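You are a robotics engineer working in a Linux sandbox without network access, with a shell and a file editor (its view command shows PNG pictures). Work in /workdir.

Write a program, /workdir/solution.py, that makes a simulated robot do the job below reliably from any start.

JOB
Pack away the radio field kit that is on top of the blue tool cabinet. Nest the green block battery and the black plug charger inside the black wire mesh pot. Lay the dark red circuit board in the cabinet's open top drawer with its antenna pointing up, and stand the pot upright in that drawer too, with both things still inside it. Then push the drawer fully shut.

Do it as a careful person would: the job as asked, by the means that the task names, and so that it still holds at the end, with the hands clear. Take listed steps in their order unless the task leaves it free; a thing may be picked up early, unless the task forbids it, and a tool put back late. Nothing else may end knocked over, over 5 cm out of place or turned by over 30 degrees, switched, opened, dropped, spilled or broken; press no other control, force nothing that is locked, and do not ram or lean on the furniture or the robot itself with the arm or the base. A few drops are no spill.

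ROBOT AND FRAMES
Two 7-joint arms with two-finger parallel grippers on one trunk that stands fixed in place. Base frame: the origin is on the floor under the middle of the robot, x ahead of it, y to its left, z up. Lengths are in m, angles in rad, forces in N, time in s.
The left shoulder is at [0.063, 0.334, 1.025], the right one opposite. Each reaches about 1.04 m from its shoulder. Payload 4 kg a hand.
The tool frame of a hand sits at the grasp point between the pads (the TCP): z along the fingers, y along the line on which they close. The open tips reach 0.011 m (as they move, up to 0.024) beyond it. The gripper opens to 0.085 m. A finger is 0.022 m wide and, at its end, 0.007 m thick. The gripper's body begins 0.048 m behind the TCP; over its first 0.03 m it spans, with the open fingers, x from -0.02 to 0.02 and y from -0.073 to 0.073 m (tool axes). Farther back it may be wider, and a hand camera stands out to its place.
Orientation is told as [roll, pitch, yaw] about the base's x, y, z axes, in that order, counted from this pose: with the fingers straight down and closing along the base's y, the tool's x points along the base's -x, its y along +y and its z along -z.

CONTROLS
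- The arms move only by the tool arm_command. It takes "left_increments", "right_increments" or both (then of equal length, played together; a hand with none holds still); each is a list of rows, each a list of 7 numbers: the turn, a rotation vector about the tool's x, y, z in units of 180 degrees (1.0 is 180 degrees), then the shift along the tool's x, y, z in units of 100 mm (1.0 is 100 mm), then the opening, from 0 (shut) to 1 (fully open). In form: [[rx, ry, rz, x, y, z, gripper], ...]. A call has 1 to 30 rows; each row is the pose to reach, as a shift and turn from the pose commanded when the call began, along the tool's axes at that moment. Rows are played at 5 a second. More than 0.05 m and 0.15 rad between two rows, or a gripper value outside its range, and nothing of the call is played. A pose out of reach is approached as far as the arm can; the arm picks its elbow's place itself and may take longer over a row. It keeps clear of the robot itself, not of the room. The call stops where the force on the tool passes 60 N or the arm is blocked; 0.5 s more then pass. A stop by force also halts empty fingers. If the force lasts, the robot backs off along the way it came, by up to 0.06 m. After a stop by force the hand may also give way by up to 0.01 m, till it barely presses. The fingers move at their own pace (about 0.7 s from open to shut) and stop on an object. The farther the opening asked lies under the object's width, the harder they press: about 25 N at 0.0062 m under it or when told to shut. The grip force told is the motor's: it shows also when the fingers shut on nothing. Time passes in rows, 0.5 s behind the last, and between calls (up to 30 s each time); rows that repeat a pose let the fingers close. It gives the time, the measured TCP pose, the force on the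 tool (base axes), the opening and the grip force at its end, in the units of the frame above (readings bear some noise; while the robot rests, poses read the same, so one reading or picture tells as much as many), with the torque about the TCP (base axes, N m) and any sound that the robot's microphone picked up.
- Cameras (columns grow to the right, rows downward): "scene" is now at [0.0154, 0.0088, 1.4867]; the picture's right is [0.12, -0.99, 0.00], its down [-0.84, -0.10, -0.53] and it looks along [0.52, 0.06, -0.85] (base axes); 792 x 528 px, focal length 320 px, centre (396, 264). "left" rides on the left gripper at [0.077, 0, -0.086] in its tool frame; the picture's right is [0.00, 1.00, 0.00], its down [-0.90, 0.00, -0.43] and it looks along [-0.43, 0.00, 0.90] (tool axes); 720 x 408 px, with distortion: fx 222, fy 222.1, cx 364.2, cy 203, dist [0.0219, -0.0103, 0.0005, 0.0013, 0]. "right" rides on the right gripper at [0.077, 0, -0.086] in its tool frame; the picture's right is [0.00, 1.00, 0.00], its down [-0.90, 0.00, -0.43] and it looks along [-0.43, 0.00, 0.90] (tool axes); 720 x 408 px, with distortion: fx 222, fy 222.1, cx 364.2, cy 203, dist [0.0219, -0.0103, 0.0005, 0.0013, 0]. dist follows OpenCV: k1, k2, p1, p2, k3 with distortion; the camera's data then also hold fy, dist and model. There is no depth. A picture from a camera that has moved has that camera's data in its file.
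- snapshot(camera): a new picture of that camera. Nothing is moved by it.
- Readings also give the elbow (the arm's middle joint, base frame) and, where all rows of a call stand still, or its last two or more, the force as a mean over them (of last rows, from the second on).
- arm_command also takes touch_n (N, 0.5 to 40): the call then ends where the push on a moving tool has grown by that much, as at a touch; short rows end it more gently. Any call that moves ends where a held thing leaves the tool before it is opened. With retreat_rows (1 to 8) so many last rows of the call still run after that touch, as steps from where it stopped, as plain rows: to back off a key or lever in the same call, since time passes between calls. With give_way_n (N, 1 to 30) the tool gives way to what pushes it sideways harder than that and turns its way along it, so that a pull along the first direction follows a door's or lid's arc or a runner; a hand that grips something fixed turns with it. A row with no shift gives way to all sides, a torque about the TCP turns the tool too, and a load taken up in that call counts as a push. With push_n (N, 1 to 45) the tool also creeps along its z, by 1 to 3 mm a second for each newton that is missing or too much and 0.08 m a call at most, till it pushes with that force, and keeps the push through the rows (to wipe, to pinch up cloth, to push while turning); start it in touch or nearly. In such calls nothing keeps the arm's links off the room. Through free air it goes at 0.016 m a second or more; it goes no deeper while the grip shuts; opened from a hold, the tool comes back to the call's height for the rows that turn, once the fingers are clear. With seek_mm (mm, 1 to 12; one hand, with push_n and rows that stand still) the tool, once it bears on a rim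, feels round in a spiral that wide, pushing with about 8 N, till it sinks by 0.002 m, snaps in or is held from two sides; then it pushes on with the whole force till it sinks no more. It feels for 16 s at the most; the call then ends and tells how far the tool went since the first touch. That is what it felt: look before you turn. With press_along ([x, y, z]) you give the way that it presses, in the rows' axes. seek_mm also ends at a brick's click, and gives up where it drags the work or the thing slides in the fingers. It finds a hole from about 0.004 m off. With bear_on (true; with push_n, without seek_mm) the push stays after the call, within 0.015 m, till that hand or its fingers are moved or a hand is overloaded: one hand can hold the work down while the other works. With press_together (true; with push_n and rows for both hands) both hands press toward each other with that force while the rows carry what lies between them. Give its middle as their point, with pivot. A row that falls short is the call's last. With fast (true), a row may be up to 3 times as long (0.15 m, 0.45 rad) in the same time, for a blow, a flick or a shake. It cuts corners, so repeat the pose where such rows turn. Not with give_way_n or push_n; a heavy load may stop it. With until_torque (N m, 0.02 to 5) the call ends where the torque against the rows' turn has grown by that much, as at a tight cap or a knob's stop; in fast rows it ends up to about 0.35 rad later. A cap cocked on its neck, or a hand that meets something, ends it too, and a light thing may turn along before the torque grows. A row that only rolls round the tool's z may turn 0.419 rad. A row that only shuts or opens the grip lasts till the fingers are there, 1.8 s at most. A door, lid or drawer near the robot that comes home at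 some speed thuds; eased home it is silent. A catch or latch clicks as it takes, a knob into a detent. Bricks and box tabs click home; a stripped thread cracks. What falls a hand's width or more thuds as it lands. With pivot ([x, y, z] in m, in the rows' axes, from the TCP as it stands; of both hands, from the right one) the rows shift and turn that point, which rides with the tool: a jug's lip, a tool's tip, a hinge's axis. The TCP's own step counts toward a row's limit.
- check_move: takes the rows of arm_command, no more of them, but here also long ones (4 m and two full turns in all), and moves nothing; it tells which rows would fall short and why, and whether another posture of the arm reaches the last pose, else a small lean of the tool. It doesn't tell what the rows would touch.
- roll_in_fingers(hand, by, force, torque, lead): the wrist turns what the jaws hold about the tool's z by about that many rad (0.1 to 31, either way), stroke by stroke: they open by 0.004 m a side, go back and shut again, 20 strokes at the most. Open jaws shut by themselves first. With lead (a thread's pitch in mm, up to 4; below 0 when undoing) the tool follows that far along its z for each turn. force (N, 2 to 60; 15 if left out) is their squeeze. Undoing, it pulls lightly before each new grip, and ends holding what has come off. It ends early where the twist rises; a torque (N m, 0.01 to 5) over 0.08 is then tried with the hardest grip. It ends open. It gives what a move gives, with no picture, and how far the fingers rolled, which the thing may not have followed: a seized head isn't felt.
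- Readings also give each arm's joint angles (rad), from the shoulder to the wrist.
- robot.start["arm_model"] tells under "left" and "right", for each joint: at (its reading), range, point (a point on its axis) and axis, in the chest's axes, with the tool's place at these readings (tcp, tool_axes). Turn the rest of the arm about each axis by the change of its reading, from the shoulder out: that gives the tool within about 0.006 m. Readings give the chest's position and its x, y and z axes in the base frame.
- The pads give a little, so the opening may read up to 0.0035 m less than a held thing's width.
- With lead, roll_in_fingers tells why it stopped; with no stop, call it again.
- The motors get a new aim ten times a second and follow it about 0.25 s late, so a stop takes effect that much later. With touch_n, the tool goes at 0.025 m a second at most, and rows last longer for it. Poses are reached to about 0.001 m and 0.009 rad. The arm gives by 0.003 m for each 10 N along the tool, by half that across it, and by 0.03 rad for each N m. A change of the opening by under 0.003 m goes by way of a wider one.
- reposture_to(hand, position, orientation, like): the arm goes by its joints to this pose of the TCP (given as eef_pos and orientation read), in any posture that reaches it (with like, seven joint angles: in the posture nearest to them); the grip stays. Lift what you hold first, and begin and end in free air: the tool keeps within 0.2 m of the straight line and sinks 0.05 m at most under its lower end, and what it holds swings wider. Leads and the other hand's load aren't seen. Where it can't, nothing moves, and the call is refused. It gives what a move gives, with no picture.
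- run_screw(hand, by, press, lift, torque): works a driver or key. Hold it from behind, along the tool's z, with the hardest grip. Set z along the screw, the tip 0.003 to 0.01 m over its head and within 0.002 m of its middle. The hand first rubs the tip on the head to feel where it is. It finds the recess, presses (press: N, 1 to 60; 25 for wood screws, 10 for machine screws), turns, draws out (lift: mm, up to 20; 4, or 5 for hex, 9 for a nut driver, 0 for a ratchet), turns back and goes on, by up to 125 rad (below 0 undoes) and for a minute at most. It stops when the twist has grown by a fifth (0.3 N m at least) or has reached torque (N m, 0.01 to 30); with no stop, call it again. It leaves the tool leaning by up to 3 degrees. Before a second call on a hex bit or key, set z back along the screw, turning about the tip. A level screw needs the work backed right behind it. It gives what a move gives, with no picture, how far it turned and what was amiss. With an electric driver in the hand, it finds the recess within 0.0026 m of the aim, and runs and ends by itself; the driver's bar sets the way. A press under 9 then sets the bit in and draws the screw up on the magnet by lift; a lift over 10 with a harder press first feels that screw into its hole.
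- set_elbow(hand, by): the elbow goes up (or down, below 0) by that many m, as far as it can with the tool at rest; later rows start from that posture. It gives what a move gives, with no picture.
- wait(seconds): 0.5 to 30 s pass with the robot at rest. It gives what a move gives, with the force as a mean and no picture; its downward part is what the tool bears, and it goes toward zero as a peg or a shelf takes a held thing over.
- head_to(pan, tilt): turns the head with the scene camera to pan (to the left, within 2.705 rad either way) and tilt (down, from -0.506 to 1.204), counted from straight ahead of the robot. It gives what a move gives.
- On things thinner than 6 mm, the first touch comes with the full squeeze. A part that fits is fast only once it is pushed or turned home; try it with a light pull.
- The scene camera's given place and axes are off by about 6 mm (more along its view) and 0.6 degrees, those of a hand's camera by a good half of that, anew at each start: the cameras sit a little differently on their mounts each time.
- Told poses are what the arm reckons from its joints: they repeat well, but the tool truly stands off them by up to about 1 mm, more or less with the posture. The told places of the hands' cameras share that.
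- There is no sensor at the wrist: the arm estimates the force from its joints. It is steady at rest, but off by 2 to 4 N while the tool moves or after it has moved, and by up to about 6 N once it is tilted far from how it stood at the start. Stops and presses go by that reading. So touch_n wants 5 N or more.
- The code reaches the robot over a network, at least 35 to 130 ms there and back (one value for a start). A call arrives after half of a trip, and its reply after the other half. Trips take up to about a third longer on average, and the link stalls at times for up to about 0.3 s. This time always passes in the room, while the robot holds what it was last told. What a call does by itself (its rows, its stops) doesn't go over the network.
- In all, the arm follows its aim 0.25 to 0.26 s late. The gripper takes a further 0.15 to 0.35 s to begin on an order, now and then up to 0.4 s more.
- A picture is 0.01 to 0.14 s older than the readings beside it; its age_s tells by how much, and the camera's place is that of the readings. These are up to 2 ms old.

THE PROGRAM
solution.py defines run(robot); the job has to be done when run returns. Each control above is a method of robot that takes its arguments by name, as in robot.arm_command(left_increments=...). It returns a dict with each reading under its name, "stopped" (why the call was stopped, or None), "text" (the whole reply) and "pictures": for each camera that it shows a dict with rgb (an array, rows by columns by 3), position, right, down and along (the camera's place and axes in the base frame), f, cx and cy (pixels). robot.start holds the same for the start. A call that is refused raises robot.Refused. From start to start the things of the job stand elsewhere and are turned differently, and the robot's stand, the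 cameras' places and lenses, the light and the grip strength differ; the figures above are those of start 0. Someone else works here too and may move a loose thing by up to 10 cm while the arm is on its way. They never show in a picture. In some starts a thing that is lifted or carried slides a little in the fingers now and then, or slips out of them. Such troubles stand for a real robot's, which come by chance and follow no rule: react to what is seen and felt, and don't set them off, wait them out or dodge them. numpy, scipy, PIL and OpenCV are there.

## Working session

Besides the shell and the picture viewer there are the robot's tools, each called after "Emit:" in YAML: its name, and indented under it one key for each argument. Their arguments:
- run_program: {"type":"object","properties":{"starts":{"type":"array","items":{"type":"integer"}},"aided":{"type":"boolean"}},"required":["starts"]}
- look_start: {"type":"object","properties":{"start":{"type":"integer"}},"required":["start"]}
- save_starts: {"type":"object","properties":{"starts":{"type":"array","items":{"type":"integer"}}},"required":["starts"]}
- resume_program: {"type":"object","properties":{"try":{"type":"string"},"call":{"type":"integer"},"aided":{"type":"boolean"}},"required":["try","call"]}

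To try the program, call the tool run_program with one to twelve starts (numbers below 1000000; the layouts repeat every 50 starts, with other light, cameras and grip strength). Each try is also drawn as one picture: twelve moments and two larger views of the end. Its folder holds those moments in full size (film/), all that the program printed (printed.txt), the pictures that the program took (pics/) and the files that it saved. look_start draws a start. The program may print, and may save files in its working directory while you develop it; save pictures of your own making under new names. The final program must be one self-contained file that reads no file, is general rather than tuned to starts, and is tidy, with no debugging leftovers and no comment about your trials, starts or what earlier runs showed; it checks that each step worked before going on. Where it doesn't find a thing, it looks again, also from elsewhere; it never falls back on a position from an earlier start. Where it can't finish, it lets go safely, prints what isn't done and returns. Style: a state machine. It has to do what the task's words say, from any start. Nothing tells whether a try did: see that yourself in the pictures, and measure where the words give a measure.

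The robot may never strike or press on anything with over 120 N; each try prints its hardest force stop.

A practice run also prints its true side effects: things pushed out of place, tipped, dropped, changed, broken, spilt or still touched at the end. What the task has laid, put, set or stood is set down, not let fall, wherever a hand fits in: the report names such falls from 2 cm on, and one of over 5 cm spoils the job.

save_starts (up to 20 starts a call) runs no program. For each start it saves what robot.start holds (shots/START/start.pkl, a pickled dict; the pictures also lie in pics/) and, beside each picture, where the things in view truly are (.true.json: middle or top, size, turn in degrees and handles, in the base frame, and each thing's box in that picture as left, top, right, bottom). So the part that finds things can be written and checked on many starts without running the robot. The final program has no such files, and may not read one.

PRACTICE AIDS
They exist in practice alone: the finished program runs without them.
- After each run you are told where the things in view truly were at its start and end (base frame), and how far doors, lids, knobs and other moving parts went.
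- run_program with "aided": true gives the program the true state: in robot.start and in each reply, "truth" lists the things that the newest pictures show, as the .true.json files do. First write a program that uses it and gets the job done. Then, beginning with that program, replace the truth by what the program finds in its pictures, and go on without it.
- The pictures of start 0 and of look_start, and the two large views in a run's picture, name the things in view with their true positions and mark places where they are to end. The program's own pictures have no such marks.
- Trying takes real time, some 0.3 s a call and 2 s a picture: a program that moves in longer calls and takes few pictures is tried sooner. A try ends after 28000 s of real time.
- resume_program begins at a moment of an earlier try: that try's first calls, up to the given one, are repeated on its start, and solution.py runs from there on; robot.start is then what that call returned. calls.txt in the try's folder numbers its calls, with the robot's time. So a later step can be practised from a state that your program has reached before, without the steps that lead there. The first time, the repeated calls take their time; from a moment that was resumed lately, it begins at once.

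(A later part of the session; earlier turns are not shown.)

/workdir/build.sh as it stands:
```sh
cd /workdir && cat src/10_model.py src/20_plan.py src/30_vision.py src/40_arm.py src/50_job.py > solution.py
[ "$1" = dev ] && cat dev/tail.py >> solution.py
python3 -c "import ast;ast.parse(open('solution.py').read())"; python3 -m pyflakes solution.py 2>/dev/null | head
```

```bash
cd /workdir && cat runs/034_start92/trace.txt | grep -v '^fit' | cut -c1-140; cat dev/w25.py; ls runs/034_start92
```

```text
begin calls 0-4 t18 cpu0 
survey calls 4-22 t45 cpu1 
drawer 0.20050000000000018
measure calls 22-22 t45 cpu0 
locate 4 circuit board n4 s0.23 e1.5
locate 4 pot n4 s0.29 e1.7
locate 4 battery n4 s0.21 e2.4
locate 4 charger n4 s0.32 e1.9
take_stock calls 22-22 t45 cpu6 
choose calls 22-22 t45 cpu2 battery right nestings c0>7 w0.0853
locate 5 battery n1 s0.32 e1.2
inspect calls 22-27 t66 cpu2 battery right nestings c0>7 w0.0853
reach calls 27-30 t70 cpu0 battery right nestings c0>7 w0.0504
grasp calls 30-33 t76 cpu0 battery right nestings c0>7 w0.0265
carry calls 33-35 t82 cpu0 battery right nestings c0>7 w0.0265
aim calls 35-36 t82 cpu0 battery right nestings c0>7 w0.0265
nest calls 36-41 t94 cpu0 battery right nestings c0>7 w0.0312
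locate 8 pot n1 s0.26 e1.9
check calls 41-44 t96 cpu1 battery right nestings c0>7 w0.0853
choose calls 44-44 t96 cpu6 charger left top_places c18>2 w0.0853
locate 9 charger n1 s0.29 e3.2
inspect calls 44-50 t115 cpu2 charger left top_places c18>2 w0.0853
reach calls 50-53 t119 cpu0 charger left top_places c18>2 w0.0603
grasp calls 53-56 t125 cpu0 charger left top_places c18>2 w0.0377
carry calls 56-58 t133 cpu0 charger left top_places c18>2 w0.0000
recover calls 58-64 t145 cpu0 charger left top_places c18>2 w0.0000
survey calls 64-88 t178 cpu2 charger left top_places c18>2 w0.0848
locate 16 circuit board n6 s0.22 e0.9
locate 16 pot n6 s0.30 e1.4
locate 16 battery n6 s0.00 enan
locate 16 charger n6 s0.16 e3.4
take_stock calls 88-88 t178 cpu10 charger left top_places c18>2 w0.0848
choose calls 88-88 t178 cpu1 charger left nestings c0>8 w0.0848
locate 17 charger n1 s0.12 e3.9
inspect calls 88-92 t194 cpu1 charger left nestings c0>8 w0.0848
reach calls 92-96 t200 cpu0 charger left nestings c0>8 w0.0481
grasp calls 96-99 t207 cpu0 charger left nestings c0>8 w0.0239
carry calls 99-100 t210 cpu0 charger left nestings c0>8 w0.0000
recover calls 100-105 t218 cpu0 charger left nestings c0>8 w0.0000
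survey calls 105-127 t250 cpu3 charger left nestings c0>8 w0.0848
locate 24 circuit board n6 s0.22 e1.2
locate 24 pot n6 s0.32 e1.5
locate 24 battery n6 s0.00 enan
locate 24 charger n6 s0.28 e3.8
take_stock calls 127-127 t250 cpu14 charger left nestings c0>8 w0.0848
choose calls 127-127 t250 cpu2 charger left nestings c0>9 w0.0848
locate 25 charger n1 s0.35 e3.1
inspect calls 127-132 t274 cpu2 charger left nestings c0>9 w0.0848
reach calls 132-136 t281 cpu0 charger left nestings c0>9 w0.0601
grasp calls 136-139 t287 cpu0 charger left nestings c0>9 w0.0359
carry calls 139-144 t302 cpu0 charger left nestings c0>9 w0.0359
aim calls 144-145 t302 cpu0 charger left nestings c0>9 w0.0359
nest calls 145-150 t314 cpu0 charger left nestings c0>9 w0.0408
locate 28 pot n1 s0.16 e1.9
check calls 150-153 t316 cpu1 charger left nestings c0>9 w0.0853
choose calls 153-153 t316 cpu2 circuit board right drawer_places c3>2 w0.0853
locate 29 circuit board n1 s0.32 e1.5
inspect calls 153-158 t330 cpu2 circuit board right drawer_places c3>2 w0.0853
reach calls 158-161 t335 cpu0 circuit board right drawer_places c3>2 w0.0460
grasp calls 161-164 t341 cpu0 circuit board right drawer_places c3>2 w0.0216
carry calls 164-168 t352 cpu0 circuit board right drawer_places c3>2 w0.0216
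set_down calls 168-173 t362 cpu0 circuit board right drawer_places c3>2 w0.0320
locate 31 circuit board n1 s0.30 e3.5
check calls 173-176 t369 cpu1 circuit board right drawer_places c3>2 w0.0853
choose calls 176-176 t369 cpu3 pot right drawer_places c1>1 w0.0853
locate 32 pot n1 s0.28 e1.6
inspect calls 176-180 t380 cpu2 pot right drawer_places c1>1 w0.0853
reach calls 180-183 t384 cpu0 pot right drawer_places c1>1 w0.0283
grasp calls 183-186 t390 cpu0 pot right drawer_places c1>1 w0.0068
carry calls 186-189 t396 cpu0 pot right drawer_places c1>1 w0.0068
set_down calls 189-194 t407 cpu0 pot right drawer_places c1>1 w0.0169
locate 34 pot n1 s0.30 e1.6
check calls 194-197 t411 cpu1 pot right drawer_places c1>1 w0.0853
choose calls 197-197 t411 cpu0 pot right drawer_places c1>1 w0.0853
push calls 197-210 t446 cpu1 pot right drawer_places c1>1 w0.0853
drawer -0.0014999999999999927
check_drawer calls 210-222 t471 cpu1 pot right drawer_places c1>1 w0.0853
import pickle,glob,re,numpy as np,collections
cnt=collections.Counter()
for d in sorted(glob.glob('runs/01[5-8]_*')+glob.glob('runs/02[59]_*')+glob.glob('runs/03*')):
    try: T=[l for l in open(d+'/trace.txt') if ' calls ' in l];C=pickle.load(open(d+'/calls.pkl','rb'))
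    except: continue
    for g,a,b in zip(T,T[1:],T[2:]):
        if g.startswith('grasp') and a.startswith('carry'):
            m=re.search(r'calls (\d+)-(\d+) .*cpu\d+ (.*) (left|right) (\w+) c',a);i,j,name,side=int(m[1]),int(m[2]),m[3],m[4]
            r0=C[i-1][2];w=r0[side+'_grip_width'];slip=b.startswith('recover')
            cnt[(name[:7],round(w,2),slip)]+=1
            if slip:
                r=C[j-1][2];print(d[5:],name[:7],'w%.4f'%w,'F%.0f'%r0[side+'_gripper_force'],'moved',np.round(1000*(np.array(r[side+'_eef_pos'])-r0[side+'_eef_pos'])),'t%.1f'%(r['clock']-r0['clock']),[round(1000*c[2][side+'_grip_width'],1) for c in C[i:j] if side+'_grip_width' in c[2]])
print(sorted(cnt.items()))
cal.pkl
calls.pkl
calls.txt
film
film.png
log.pkl
pics
printed.txt
solution.py
trace.txt
```

View /workdir/runs/034_start92/film.png

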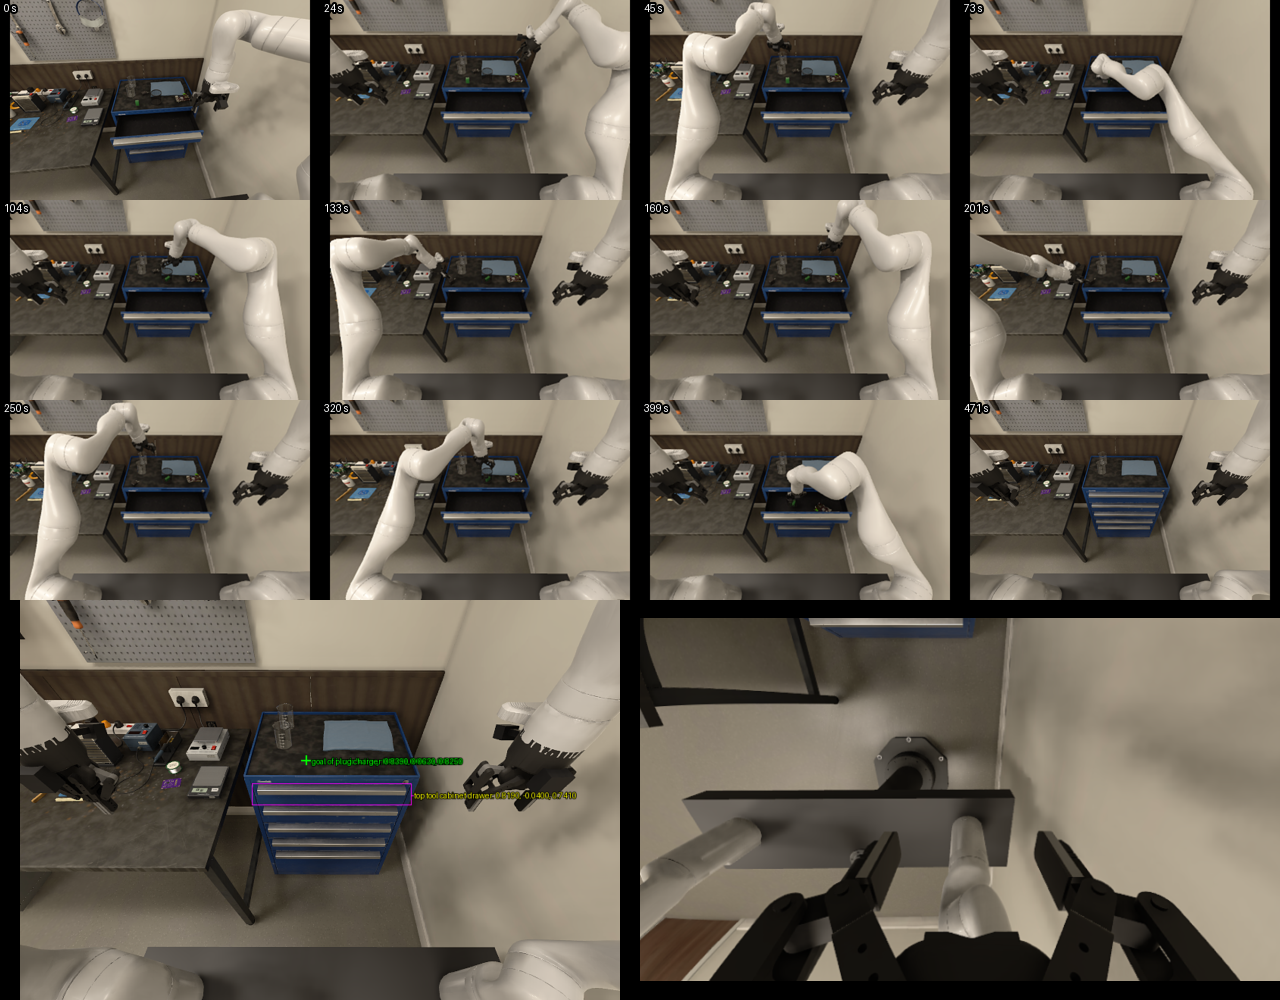

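```bash
cd /workdir && export OMP_NUM_THREADS=1 OPENBLAS_NUM_THREADS=1
(timeout 570 python3 dev/fuzz3.py 35 100 > v/f3c.txt 2>&1 &) ; timeout 570 python3 dev/fuzz3.py 135 200 > v/f3d.txt 2>&1; cat v/f3c.txt v/f3d.txt | grep -c OK; grep -v OK v/f3c.txt v/f3d.txt; cat v/f3[a-d].txt | grep -E 'c(2[5-9]|[3-9][0-9])>|>(2[0-9]|[3-9][0-9])|drag' | cut -c1-200
```

```text
61
23 OK 13s  [shove cha True] bat26 c28>6M bat26 c0>6 cha36 c0>8 [shove cir True] cir22 c3>2 pot4 c1>1
25 OK 11s  [shove bat True] drag bat18 c5>5 cha36 c3>8 [shove pot True] cir61 c0>1 pot4 c0>1
123 OK 10s  [shove bat True] drag bat18 c7>6 cha36 c0>10 [shove pot True] cir22 c3>2 pot4 c1>1
```

```bash
cd /workdir && cat src/30_vision.py
```

```text
# ---------------------------------------------------------------------------- pictures

GREEN, LIME, RED, TINT, LIGHT, GLINT, BLUE, EDGE, EDGE_ACROSS = range(9)  # the maps made of each picture
FINGER_BALLS = 35  # so many of the hand's balls, the first ones, can show in its camera
USUAL_TINT = (0.08, 0.02, -0.10)  # of grey things in warm indoor light, as logarithms
CUBE = Box((-1, -1, -1), (1, 1, 1)).points()


def blurred(image, sigma):
    return cv2.GaussianBlur(image, (0, 0), sigma)


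def balanced(rgb):
    """The picture without its colour cast, with its greys at about 100 and its glare white."""
    logs = np.log(cv2.resize(rgb, None, fx=0.25, fy=0.25, interpolation=cv2.INTER_AREA).reshape(-1, 3) + 3.0)
    tints = logs - logs.mean(-1, keepdims=True)
    colourful = np.ptp(tints - USUAL_TINT, axis=-1)
    grey = colourful <= max(0.4, colourful.min())
    gains = 100 / np.maximum(np.exp(np.median(tints[grey], axis=0) + np.median(logs[grey])) - 3, 15)
    return np.float32(np.minimum(rgb * gains, 255 * gains.min()))


def feature_maps(image):
    """Colours, lightness, small glints and the edges' directions (as doubled angles), each up to about 1."""
    red, green, blue = np.moveaxis(blurred(image, 0.7), -1, 0)
    scale = np.maximum(np.maximum(red, green), blue) + 20
    colours = [(green - np.maximum(red, blue) - np.maximum(red - blue, 0)) / 0.25,
               np.minimum(green - red, red - blue) / 0.2,
               (red - green) / 0.25,
               (np.ptp([red, green, blue], axis=0) - 0.12 * scale) / 0.2] / scale
    light = np.log(image.mean(-1) + 15)
    smooth = blurred(light, 0.7)
    glint = cv2.morphologyEx(smooth, cv2.MORPH_TOPHAT, cv2.getStructuringElement(cv2.MORPH_ELLIPSE, (11, 11)))
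    down, right = np.gradient(smooth)
    edge = blurred(np.dstack([right ** 2 - down ** 2, 2 * right * down]), 0.8)
    edge /= (length(edge)[..., None] + 0.03 ** 2) ** 0.75 * 0.15 ** 0.5
    maps = np.tanh(np.maximum([*colours, (smooth - blurred(light, 15)) / 0.7, glint / 0.7], 0))
    return np.concatenate([maps, [(blue - red) / 200], np.moveaxis(edge, -1, 0)]).astype(np.float32)


class View:
    """A picture without its lens's distortion, and where it was taken from."""

    def __init__(self, camera, picture, mounts, zoom=1.0):
        """mounts holds how each camera truly sits, against its told pose; a zoom below 1 suits near things."""
        self.camera, self.mounts = camera, mounts
        self.told = shift(picture["position"])
        self.told[:3, :3] = np.transpose([picture["right"], picture["down"], picture["along"]])
        focal = np.float32([picture["f"], picture.get("fy", picture["f"])])
        centre = np.float32([picture["cx"], picture["cy"]])
        lens = np.vstack([np.c_[np.diag(focal), centre], Z])
        rgb = cv2.undistort(picture["rgb"], lens, np.array(picture.get("dist", np.zeros(5))))
        self.focal, self.centre = focal * zoom, (centre + 0.5) * zoom - 0.5
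        self.maps = feature_maps(balanced(cv2.resize(rgb, None, fx=zoom, fy=zoom, interpolation=cv2.INTER_AREA)))
        self.free = np.zeros(self.maps.shape[1:], np.float32)  # how far one can see at each pixel
        self.free[8:-8, 8:-8] = 10

    @property
    def pose(self):
        return self.told @ self.mounts[self.camera]

    def limit(self, depths):
        self.free = np.minimum(self.free, cv2.erode(np.float32(depths), np.ones((7, 7))))

    def cover(self, pose, solids):
        """Leaves out the pixels of these solids, which are given by their corners and ride on the pose."""
        rest = np.full_like(self.free, 10)
        for corners in solids:
            pixels, depths = self.project(corners, pose)
            if depths.min() > 0.005:
                cv2.fillConvexPoly(rest, cv2.convexHull(pixels.round().astype(np.int32)), 0)
        self.limit(rest)

    def cover_balls(self, pose, balls):
        self.cover(pose, balls[:, None, :3] + CUBE * np.minimum(balls[:, None, 3:], 0.016))

    def past(self, things):
        """This view without those things."""
        view = copy(self)
        for name, pose in things.items():
            view.cover(pose, [part.points() for part in SOLIDS[name]])
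        return view

    def cover_inside(self, cabinet):
        """Notes that the cabinet's top hides what is under it."""
        pixels = np.stack(np.indices(self.free.shape)[::-1], -1).reshape(-1, 2)
        upper, lower = self.on_level(pixels, LIP_TOP), self.on_level(pixels, DRAWER_TOP)
        under = (np.abs(carry(inverse(cabinet), np.array([upper, lower]))[..., :2]) < TOP_HALF + GAP).all(-1).any(0)
        self.limit(np.where(under, self.project(lower)[1] + 0.012, 10).reshape(self.free.shape))

    def project(self, points, poses=np.eye(4)):
        """The pixels and depths of points that ride on the pose(s)."""
        seen = carry(inverse(self.pose) @ poses, points)
        depth = np.maximum(seen[..., 2], 1e-3)
        return seen[..., :2] / depth[..., None] * self.focal + self.centre, depth

    def on_level(self, pixels, height):
        """Where the pixels' rays meet that height."""
        rays = np.c_[(pixels - self.centre) / self.focal, np.ones(len(pixels))] @ self.pose[:3, :3].T
        return place(self.pose) + rays * ((height - place(self.pose)[2]) / np.minimum(rays[:, 2], -1e-3))[:, None]

    def shows(self, columns, rows, depth):
        return depth < cv2.remap(self.free, np.float32(columns), np.float32(rows), cv2.INTER_NEAREST)

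    def sample(self, index, columns, rows):
        """The values of the map(s) at the pixels, which are given in two tables."""
        _, height, width = self.maps.shape
        rows = np.clip(rows, 0, height - 1) + np.float32(index * height)
        return cv2.remap(self.maps.reshape(-1, width), np.float32(columns), np.float32(rows), cv2.INTER_LINEAR)


# ---------------------------------------------------------------------------- patterns
# A pattern tells how a thing looks, as probes: points on it where a map should be high or low.

PROBE = np.dtype([("point", "f4", 3), ("map", "i4"), ("weight", "f4"), ("along", "f4", 3), ("facing", "f4", (2, 3)),
                  ("slack", "f4"), ("stance", "i4")])


def probes(points, index, weight, along=0, facing=0, slack=0):
    """Probes that share the weight; along is the direction of an edge.

    A probe counts where both its facings point to the camera's side, or away by a cosine of slack at most.
    """
    found = np.zeros(len(points), PROBE)
    found["point"], found["map"], found["weight"] = points, index, weight / len(points)
    found["along"], found["facing"], found["slack"] = along, facing, slack
    return found


def dots(xs, ys, height, index, weight, facing=0):
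    return probes(np.stack(grid(xs, ys, [height]), -1), index, weight, 0, facing)


def borders(box, only=None):
    """Yields, for each border of the box's faces, points on it, its direction, length and the two faces' normals."""
    directions = np.vstack([np.eye(3), -np.eye(3)])
    for face, side in product(directions if only is None else [only], directions):
        along = np.cross(face, side)
        if along.any():
            size = 2 * np.abs(along) @ box.half
            steps = np.linspace(-0.4, 0.4, int(size / 0.012) + 2)[:, None] * size
            yield box.middle + (face + side) * box.half + steps * along, along, size, face, side


def edges(box, weight, only=None):
    """The box's visible edges, with that weight for each m."""
    return np.concatenate([probes(points, EDGE, weight * size, along, face)
                           for points, along, size, face, _ in borders(box, only)])


def contour(box, index, weight):
    """The map is high just within the box's outline, and low just outside it."""
    return np.concatenate([
        probes(points + sign * 0.0015 * (face + side), index, -sign * weight * size, 0, [face, -side])
        for points, _, size, face, side in borders(box) for sign in (-1, 1)])


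def mark(low, high, height, index, weight):
    """The map is high just within a level rectangle, and low just outside it."""
    return np.concatenate([probes(points + sign * 0.002 * side, index, -sign * weight * size, 0, Z)
                           for points, _, size, _, side in borders(Box((*low, height), (*high, height)), Z)
                           for sign in (-1, 1)])


def circle(radius, height, weight, index=EDGE):
    return probes(ring(radius, height, 32), index, weight, np.cross(ring(1, 0, 32), Z))


def flanks(radius, low, high, weight):
    """The two upright lines of a cylinder's outline."""
    ends, upright = ring(1, 0, 24), np.outer(np.linspace(low, high, 4), Z)
    return np.concatenate([probes(upright + radius * unit(first + second), EDGE, weight / 2, Z, facing)
                           for first, second in zip(ends, np.roll(ends, 1, 0))
                           for facing in ([first, -second], [-first, second])])


def in_stance(stance, *parts):
    """The probes, counting only while the thing's x axis is upright (STANDING) or level (LYING)."""
    found = np.concatenate(parts)
    found["stance"] = stance
    return found


def prongs(across, index, weight):
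    """Lines beside or on the charger's prongs, which its casing hides from behind."""
    out, y = grid(np.linspace(0.003, 0.017, 4), across)
    return probes(np.c_[0.012 + out, y, 0 * y], index, weight, X, X, out / np.hypot(out, 0.014))


CASING = Box((-0.0303, -0.0173, -0.0113), (0.0113, 0.0173, 0.0113))  # within its rounded edges
CELLS = Box((-0.013, -0.009, -0.024), (0.013, 0.009, 0.0215))
PRONGS, BESIDE_PRONGS, TERMINALS = (-0.0095, 0.0095), (-0.016, 0, 0.016), (-0.0065, 0.0065)
STANDING, LYING = 1, -1
PATTERNS = {name: np.concatenate(parts) for name, parts in {
    BATTERY: [contour(CELLS, GREEN, 8), edges(CELLS, 1.5), probes(CUBE * (0.010, 0.006, 0.018), GREEN, 0.6),
              dots(TERMINALS, [0], 0.0235, GLINT, 0.15, Z), dots(TERMINALS, [0], 0.0235, GREEN, -0.15, Z)],
    CHARGER: [edges(CASING, 5), prongs(PRONGS, EDGE, 0.3), prongs(PRONGS, TINT, -0.5),
              in_stance(LYING, prongs(PRONGS, GLINT, 1.0), prongs(BESIDE_PRONGS, GLINT, -0.6),
                        dots([0.036], PRONGS, 0, GLINT, -0.2, Z)),
              in_stance(STANDING, dots([0.03], PRONGS, 0, GLINT, 1.2), dots([0.03], BESIDE_PRONGS, 0, GLINT, -0.6),
                        dots([0.03], PRONGS, -0.006, GLINT, -0.4), dots([0.03], PRONGS, 0.006, GLINT, -0.4)),
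              dots((-0.024, -0.017, 0.004), (-0.011, 0.011), 0.012, GLINT, -1.0, Z),
              dots((-0.024, -0.01, 0.004), (-0.011, 0, 0.011), 0, TINT, -1.5)],
    BOARD: [mark((0.044, -0.039), (0.057, -0.016), 0.013, LIME, 6),
            mark((-0.005, -0.006), (0.020, 0.019), 0.003, LIGHT, 6),
            mark((-0.002, -0.034), (0.011, -0.023), 0.013, LIGHT, 4),
            mark((-0.030, 0.039), (-0.006, 0.060), 0.004, LIGHT, 3),
            contour(SHAPES[BOARD][1], LIGHT, 4), contour(SHAPES[BOARD][0], RED, 1.5),
            dots(np.linspace(-0.02, 0.02, 5), (-0.011, 0.024, 0.031), 0, RED, 0.5, Z),
            edges(SHAPES[BOARD][0], 1.0, Z), edges(SHAPES[BOARD][1], 1.5), edges(SHAPES[BOARD][3], 1.5, Z)],
    POT: [circle(0.039, 0.0475, 1.2), circle(0.0395, -0.042, 0.8), circle(0.0395, 0.049, 1.0, GLINT),
          circle(0.035, 0.049, -0.5, GLINT), circle(0.044, 0.049, -0.5, GLINT)],
    BEAKER: [circle(0.035, BEAKER_HEIGHT / 2, 1.0), circle(0.031, -0.045, 1.0), flanks(0.034, -0.035, 0.035, 0.5),
             circle(0.015, -0.045, 1.0, LIGHT), circle(0.041, -0.045, -1.0, LIGHT), circle(0.024, -0.045, -1.0, TINT)],
}.items()}


def match(view, pattern, poses):
    """For each pose, how well the pattern fits the picture, and how well it could at best."""
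    if len(poses) > 600:
        return np.hstack([match(view, pattern, part) for part in np.array_split(poses, len(poses) // 300)])
    seen = (inverse(view.pose) @ poses).astype(np.float32)
    x, y, depth = (seen[:, row, :3] @ pattern["point"].T + seen[:, row, 3:] for row in range(3))
    depth = np.maximum(depth, 1e-3)
    x, y = x / depth, y / depth
    columns, rows = x * view.focal[0] + view.centre[0], y * view.focal[1] + view.centre[1]
    weight = pattern["weight"] * view.shows(columns, rows, depth) * (pattern["stance"] * (poses[:, 2, :1] - 0.5) >= 0)
    eye = -np.einsum("nij,ni->nj", seen[:, :3, :3], place(seen))
    for facing in np.moveaxis(pattern["facing"], 1, 0):
        weight *= eye @ facing.T + length(eye)[:, None] * pattern["slack"] >= (pattern["point"] * facing).sum(-1)
    value = view.sample(pattern["map"], columns, rows)
    right, down, away = (seen[:, row, :3] @ pattern["along"].T for row in range(3))
    right, down = right - x * away, down - y * away
    size = right ** 2 + down ** 2 + 1e-9
    along = ((down ** 2 - right ** 2) * value - 2 * right * down * view.sample(EDGE_ACROSS, columns, rows)) / size
    edge = pattern["map"] == EDGE
    weight *= np.where(edge, np.sqrt(np.minimum(size, 1)), 1)
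    return np.array([(weight * np.where(edge, along, value)).sum(-1), np.maximum(weight, 0).sum(-1)])


def scorer(views, pattern):
    return lambda poses: sum(match(view, pattern, poses)[0] for view in views)


def slid(poses, steps):
    """The poses, moved along x and y and turned about their own upright."""
    return shift(place(poses) + steps * (1, 1, 0)) @ turn(Z, steps[..., 2]) @ axes_of(poses)


def climb(score, poses, reach):
    """The poses, each moved by about reach at most to where the score peaks, and their scores; best first."""
    steps = np.stack(grid(*[(0, -1, 1)] * 3), -1) * reach / 4
    for size in 0.75 ** np.arange(11):
        trials = slid(poses[:, None], steps * size)
        scores = score(trials.reshape(-1, 4, 4)).reshape(len(poses), -1)
        poses, scores = trials[np.arange(len(poses)), scores.argmax(1)], scores.max(1)
    return poses[np.argsort(-scores)], -np.sort(-scores)


def peaks(score, poses, count, apart=0.006):
    """The best of the poses, leaving out those that hardly differ from a better one."""
    poses, found = poses[np.argsort(-score(poses))[:3000]], []
    while len(poses) and len(found) < count:
        found.append(poses[0])
        change = poses - poses[0]
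        poses = poses[(length(place(change)) > apart) | (length(change[:, :3, 0]) > 0.4)]
    return np.array(found)


# ---------------------------------------------------------------------------- the cabinet in the pictures

LIP = Box((*-TOP_HALF, TOP), (*TOP_HALF, LIP_TOP))
LIP_PATTERN = np.concatenate([probes(points[::3] - inward * side, BLUE, weight * size)
                              for points, _, size, _, side in borders(LIP, Z)
                              for inward, weight in ((0.004, 1), (0.035, -0.7))])
ALONG_HANDLE = np.linspace(-0.27, 0.27, 15)
HANDLE_PATTERN = np.concatenate([
    dots(np.array(xs) - TOP_HALF[0], ALONG_HANDLE, 0.817, index, weight) for xs, index, weight in (
        ((-0.030, -0.017, -0.004), LIGHT, 1.0), ((-0.036, -0.040), LIGHT, -0.5), ((0.002, 0.006), LIGHT, -0.5),
        ((-0.028, -0.017, -0.007, -0.002), TINT, -2.0), ((0.002, 0.007), TINT, 1.0))])


def lip_edges(view, cabinet):
    """The edges of the lip's top behind which this view sees no more blue; they face into the lip."""
    eye, found = place(inverse(cabinet) @ view.pose), []
    for points, along, _, _, side in borders(LIP, Z):
        beyond = (eye - points[0]) @ side
        if beyond > 0:
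            found.append(probes(points - (TOP_HALF[0] - MAT_HALF[0]) * side, BLUE, 1, along, side))
        else:
            found.append(probes(points, BLUE, 1, along, -side))
    return np.concatenate(found)


def seen_edges(view, cabinet, reach):
    """The lip's edge points that the view shows, the pixels at which it does and their directions across the edge."""
    lip = lip_edges(view, cabinet)
    pixels, depth = view.project(lip["point"], cabinet)
    across = unit((view.project(lip["point"] + 0.001 * lip["along"], cabinet)[0] - pixels)[:, ::-1] * (1, -1))
    inward = view.project(lip["point"] + 0.001 * lip["facing"][:, 0], cabinet)[0] - pixels
    across *= np.sign((across * inward).sum(-1, keepdims=True))
    steps = np.arange(-reach - 1, reach + 1.1, 0.2)
    profile = view.sample(BLUE, *(pixels.T[..., None] + steps * across.T[..., None]))
    rise = profile[:, 10:] - profile[:, :-10]
    best = rise.argmax(1)
    good = (rise.max(1) > 0.05) & (best > 0) & (best < rise.shape[1] - 1)
    good &= view.shows(*pixels.T[:, None], depth + 0.02)[0]
    return lip["point"][good], (pixels + steps[best + 5, None] * across)[good], across[good]


def calibrate(views, cabinet):
    """Fits the cabinet's pose and the cameras' mounts to the lip's edges; returns the pose and the misfit in pixels."""
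    mounts = views[0].mounts
    usual = np.array([0.003] * 3 + [0.35 * DEG] * 3)  # by how much a camera is off its told pose

    def apply(values):
        for camera, error in zip(mounts, values[3:].reshape(-1, 6) * usual):
            mounts[camera] = shift(error[:3]) @ turn(error[3:])
        return slid(cabinet, 0.01 * values[:3])

    def misfit(values, sightings):
        pose = apply(values)
        return np.concatenate([((view.project(points, pose)[0] - pixels) * across).sum(-1)
                               for view, (points, pixels, across) in zip(views, sightings)] + [0.7 * values[3:]])

    values = np.zeros(3 + 6 * len(mounts))
    for reach in (7, 4, 3):
        sightings = [seen_edges(view, apply(values), reach) for view in views]
        fit = least_squares(misfit, values, args=[sightings], loss="soft_l1", f_scale=0.5)
        values = fit.x
    return apply(values), np.median(np.abs(fit.fun))


def find_cabinet(views, near, reach, step):
    """The cabinet's pose, sought that far around a place, or None."""
    x, y = grid(*[np.arange(-reach, reach, step)] * 2)
    score = scorer(views, LIP_PATTERN)
    poses = peaks(score, shift(np.c_[x, y, 0 * x]) @ near, 8, 0.02)
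    poses, scores = climb(score, poses, np.array([2 * step, 2 * step, 0.05]))
    return poses[0] if scores[0] > 0.1 * len(views) else None


def find_drawer(views, cabinet):
    """How far the top drawer is out, or None."""
    outs = np.arange(-0.01, 0.38, 0.0005)
    score, best = sum(match(view, HANDLE_PATTERN, cabinet @ shift(-outs[:, None] * X)) for view in views)
    share = score / (best + 0.5)
    return outs[share.argmax()] if share.max() > 0.2 else None


def find_cloth(views, cabinet):
    """The patch of the mat that the blue cloth covers, or None."""
    x, y = np.meshgrid(*[np.arange(-half + 0.02, half - 0.02, 0.003) for half in MAT_HALF])
    votes = 0
    for view in views:
        pixels, depth = view.project(np.stack([x, y, 0 * x + TOP + CLOTH_THICKNESS], -1), cabinet)
        pixels = np.moveaxis(pixels, -1, 0)
        votes += view.shows(*pixels, depth) * np.where(view.sample(BLUE, *pixels) > 0.2, 1, -1)
    count, labels, stats, _ = cv2.connectedComponentsWithStats(np.uint8(votes > 0))
    if count == 1 or stats[1:, cv2.CC_STAT_AREA].max() < 500:
        return None
    covered = labels == 1 + stats[1:, cv2.CC_STAT_AREA].argmax()
    middle, (long, wide), angle = cv2.minAreaRect(np.float32(np.c_[x[covered], y[covered]]))
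    patch = Box((-long / 2, -wide / 2, 0), (long / 2, wide / 2, TOP + CLOTH_THICKNESS - 0.0015 - GAP))
    return Body([patch], cabinet @ shift([*middle, 0]) @ turn(Z, angle * DEG))


# ---------------------------------------------------------------------------- the things in the pictures

# The map in which a thing stands out, and its points that do.
ANCHORS = {BATTERY: (GREEN, [(0, 0, -0.012), (0, 0, 0), (0, 0, 0.012)]),
           CHARGER: (GLINT, [(x, y, 0) for x in (0.017, 0.027) for y in PRONGS]),
           BOARD: (LIME, [(0.0505, -0.0275, 0.013)])}
# The ways it can lie.
RESTS = {BATTERY: [np.eye(4), turn(X, 90 * DEG), turn(Y, 90 * DEG)],
         CHARGER: [np.eye(4), turn(X, 90 * DEG), turn(Y, -90 * DEG)], BOARD: [np.eye(4)]}
# The share of a perfect fit that something else may reach by chance.
CHANCE = {BATTERY: 0.28, CHARGER: 0.33, BOARD: 0.25, POT: 0.32, BEAKER: 0.24}
SURE = 0.08     # a fit that is better than chance by this share is beyond doubt
IN_PLACE = 0.4  # the least fit of a thing that has not been moved


def spots(view, index):
    """The pixels at which the map has a peak, the highest first."""
    smooth = blurred(view.maps[index], 1.0 if index == GLINT else 3.0)
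    rows, columns = np.nonzero((smooth == cv2.dilate(smooth, np.ones((7, 7)))) & (smooth > 0.12) & (view.free > 0))
    return np.c_[columns, rows][np.argsort(-smooth[rows, columns])]


def guesses(views, name, level, possible):
    """Poses on that level at which the thing may be; possible is a test for its place."""
    if name in (POT, BEAKER):
        x, y = grid(np.arange(0.2, 1.4, 0.005), np.arange(-0.6, 0.6, 0.005))
        places = np.c_[x, y, 0 * x + level + (POT_HEIGHT if name == POT else BEAKER_HEIGHT) / 2]
        return shift(places[possible(places)])
    index, anchors = ANCHORS[name]
    found = []
    for view in views:
        pixels = spots(view, index)
        for rest, anchor in product(RESTS[name], np.array(anchors, float)):
            turned = resting(name, turn(Z, np.arange(0, 360, 10) * DEG) @ rest, level)
            offsets = carry(turned, anchor[None])[:, 0]
            poses = shift(view.on_level(pixels, offsets[0, 2])[:, None] - offsets) @ turned
            within = possible(place(poses))
            found.append(poses[within & (np.cumsum(within.any(1)) <= 70)[:, None]])
    return np.concatenate(found)


def evidence(views, name):
    """A score for poses of the thing: above 0 where the pictures speak for it, below where against."""
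    return lambda poses: sum((1, -CHANCE[name]) @ match(view, PATTERNS[name], poses) for view in views)


def refine(score, name, poses, reach):
    return climb(score, poses, np.array([reach, reach, 0 if name in (POT, BEAKER) else 40 * reach]))


def locate(room, views, name, near=None):
    """The thing's pose on the mat or in the drawer, or None, and how sure that is; near narrows the search."""
    things = {other: pose for other, pose in room.things.items() if other != name}
    views = [view.past(things) for view in views]
    others = [Body(SOLIDS[other], pose) for other, pose in things.items()]
    others += [Body(SOLIDS[BEAKER], pose) for pose in room.beakers]
    solids = others + [Body(furniture(room.drawer_out), room.cabinet)]
    settled = room.settled if name == POT else np.asarray
    found = [(None, 0.0)]

    def fit(poses):
        return evidence(views, name)(settled(poses))

    for level in [TOP] if name == BEAKER else [TOP, DRAWER_FLOOR]:
        def possible(places):
            feet = places * (1, 1, 0) + (level + 0.008) * Z
            good = room.level_under(places) == level
            if near is not None:
                good &= length((places - near)[..., :2]) < 0.14
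            return np.all([good] + [body.distance(feet) > 0.008 for body in others], axis=0)

        poses = guesses(views, name, level, possible)
        if len(poses):
            poses, scores = refine(fit, name, peaks(fit, poses, 30), 0.01)
            poses = settled(poses)
            free = possible(place(poses)) & (clearance(solids, poses, specks(name)) > -0.005)
            found += zip(poses[free], scores[free])
    pose, score = max(found, key=lambda entry: entry[1])
    if pose is None:
        return None, 0.0
    if room.on_cloth(place(pose)):
        pose = refine(fit, name, shift([CLOTH_THICKNESS * Z]) @ pose, 0.004)[0][0]
    return pose, (score - 0.15) / (1 + sum(match(view, PATTERNS[name], pose[None])[1, 0] for view in views))


def find_beakers(room, views):
    """The poses of the beakers."""
    room = replace(room, beakers=[])
    while (pose := locate(room, views, BEAKER)[0]) is not None:
        room.beakers.append(pose)
    return room.beakers


def has_left(view, name, pose):
    """Whether the picture shows that the thing is no longer within a few mm of the pose."""
    score, best = match(view, PATTERNS[name], refine(evidence([view], name), name, pose[None], 0.004)[0])[:, 0]
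    return best > 0.3 and score < IN_PLACE * best


def pot_contents(view, pot):
    """What a look into the pot shows: the battery by its green, the charger by its shiny prongs or sharp edges."""
    def disc(radius, height):
        corners = view.project(ring(radius, height, 24), pot)[0].round().astype(np.int32)
        return cv2.fillConvexPoly(np.zeros(view.free.shape, np.uint8), corners, 1) > 0

    mouth = disc(POT_INNER - 0.003, POT_HEIGHT / 2) & (view.free > 0)
    floor = disc(POT_INNER - 0.006, POT_FLOOR - POT_HEIGHT / 2) & mouth
    green = view.maps[GREEN] > 0.35
    rest = cv2.distanceTransform(np.uint8(~green), cv2.DIST_L2, 3) > 9
    shiny = blurred(view.maps[LIGHT] * (view.maps[TINT] < 0.3), 0.7) > 0.6
    sharp = np.hypot(*view.maps[EDGE:]) > 0.8
    shown = {BATTERY: (green & floor).sum() > 0.04 * floor.sum(),
             CHARGER: (shiny & rest & mouth).any() or (sharp & rest & floor).sum() > 0.05 * floor.sum()}
    return {name for name in shown if shown[name]}
```

```bash
cd /workdir && python3 dev/w25.py; sh build.sh; cp -r src dev/src_035; md5sum solution.py; tail -4 solution.py; grep -n -i -E 'open\(|pickle|truth|debug|trial|start [0-9]' solution.py
```

```text
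016_start136 battery w0.0177 F24 moved [-49. -47.  94.] t4.5 [17.7, 0.0]
016_start162 circuit w0.0604 F29 moved [-104.    2.   50.] t3.5 [60.4, 0.0]
016_start28 circuit w0.0605 F39 moved [ 0.  1. 49.] t2.1 [0.0]
017_start1002 charger w0.0360 F20 moved [  -3. -224.  150.] t7.9 [36.0, 36.0, 0.0]
018_start1018 battery w0.0175 F43 moved [  1.   1. 120.] t3.9 [0.0, 0.0]
018_start1018 charger w0.0361 F43 moved [-14.  14. 132.] t6.6 [36.1, 0.0]
018_start1021 circuit w0.0605 F36 moved [-25.  18.  49.] t3.0 [60.5, 0.0]
018_start1029 battery w0.0177 F23 moved [ 26. -98. 121.] t5.2 [17.7, 0.0]
018_start1031 battery w0.0175 F38 moved [ -18. -100.  143.] t5.3 [17.5, 0.0]
025_start1039 battery w0.0268 F20 moved [  27. -182.  130.] t9.3 [26.4, 26.4, 0.0]
025_start1039 pot w0.0053 F18 moved [-4.  5. 50.] t2.6 [0.0, 0.0]
025_start2012 circuit w0.0605 F42 moved [-83.   4.  50.] t3.3 [60.5, 0.0]
025_start2012 circuit w0.0605 F42 moved [-27.  -1.  48.] t2.7 [60.5, 5.6]
025_start2017 circuit w0.0604 F32 moved [-15.   5.  48.] t2.7 [49.8, 0.0]
029_start4000 battery w0.0177 F24 moved [ 0.  0. 72.] t2.3 [0.0]
029_start4002 battery w0.0176 F33 moved [-0. -1. 74.] t2.3 [0.0]
029_start4011 battery w0.0264 F25 moved [-1.  1. 60.] t2.0 [0.0]
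030_start5015 charger w0.0363 F28 moved [ 0.  1. 62.] t2.1 [0.0]
030_start5015 charger w0.0361 F27 moved [-0. -2. 72.] t2.3 [0.0]
030_start5015 circuit w0.0605 F28 moved [-0.  1. 49.] t2.8 [0.0]
030_start5016 circuit w0.0605 F42 moved [ 1. -1. 49.] t2.0 [0.0]
030_start5019 circuit w0.0216 F39 moved [-0. -0. 41.] t2.1 [0.0]
030_start5024 circuit w0.0609 F23 moved [ 1. -0. 39.] t2.3 [0.0]
030_start5024 circuit w0.0609 F23 moved [-0. -1. 40.] t2.4 [0.0]
031_start6009 battery w0.0176 F35 moved [-76. 282. 128.] t14.9 [17.6, 17.6, 17.6, 17.6, 17.6]
031_start6009 battery w0.0176 F34 moved [ -1.  82. 123.] t6.3 [17.6, 0.0]
031_start6009 battery w0.0176 F34 moved [ -1.   1. 100.] t2.9 [0.0]
031_start6009 charger w0.0360 F34 moved [-90. 152. 150.] t12.1 [36.0, 36.0, 36.0, 36.0]
031_start6009 charger w0.0364 F34 moved [  0.  -1. 100.] t2.9 [0.0]
031_start6036 battery w0.0175 F26 moved [-115. -108.  130.] t8.7 [17.5, 17.5, 17.5]
031_start6036 battery w0.0175 F27 moved [  19. -152.  149.] t8.8 [17.5, 17.5, 0.0]
031_start6036 charger w0.0365 F27 moved [-0.  1. 78.] t2.5 [0.0]
031_start6036 charger w0.0359 F27 moved [  34. -199.  163.] t12.1 [35.9, 35.9, 35.9, 35.9]
034_start92 charger w0.0377 F35 moved [-141.  180.   41.] t7.8 [37.7, 0.0]
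034_start92 charger w0.0239 F35 moved [  1.   1. 102.] t2.9 [0.0]
[(('battery', 0.02, False), 53), (('battery', 0.02, True), 11), (('battery', 0.03, False), 34), (('battery', 0.03, True), 2), (('charger', 0.02, True), 1), (('charger', 0.04, False), 84), (('charger', 0.04, True), 9), (('circuit', 0.02, False), 18), (('circuit', 0.02, True), 1), (('circuit', 0.06, False), 56), (('circuit', 0.06, True), 10), (('pot', 0.0, False), 13), (('pot', 0.01, False), 66), (('pot', 0.01, True), 1)]
eb5e70ab4782fc1c5f1954f34c7dcab5  solution.py


def run(robot):
    Job(robot).run()
1036:        trials = slid(poses[:, None], steps * size)
1037:        scores = score(trials.reshape(-1, 4, 4)).reshape(len(poses), -1)
1038:        poses, scores = trials[np.arange(len(poses)), scores.argmax(1)], scores.max(1)
```

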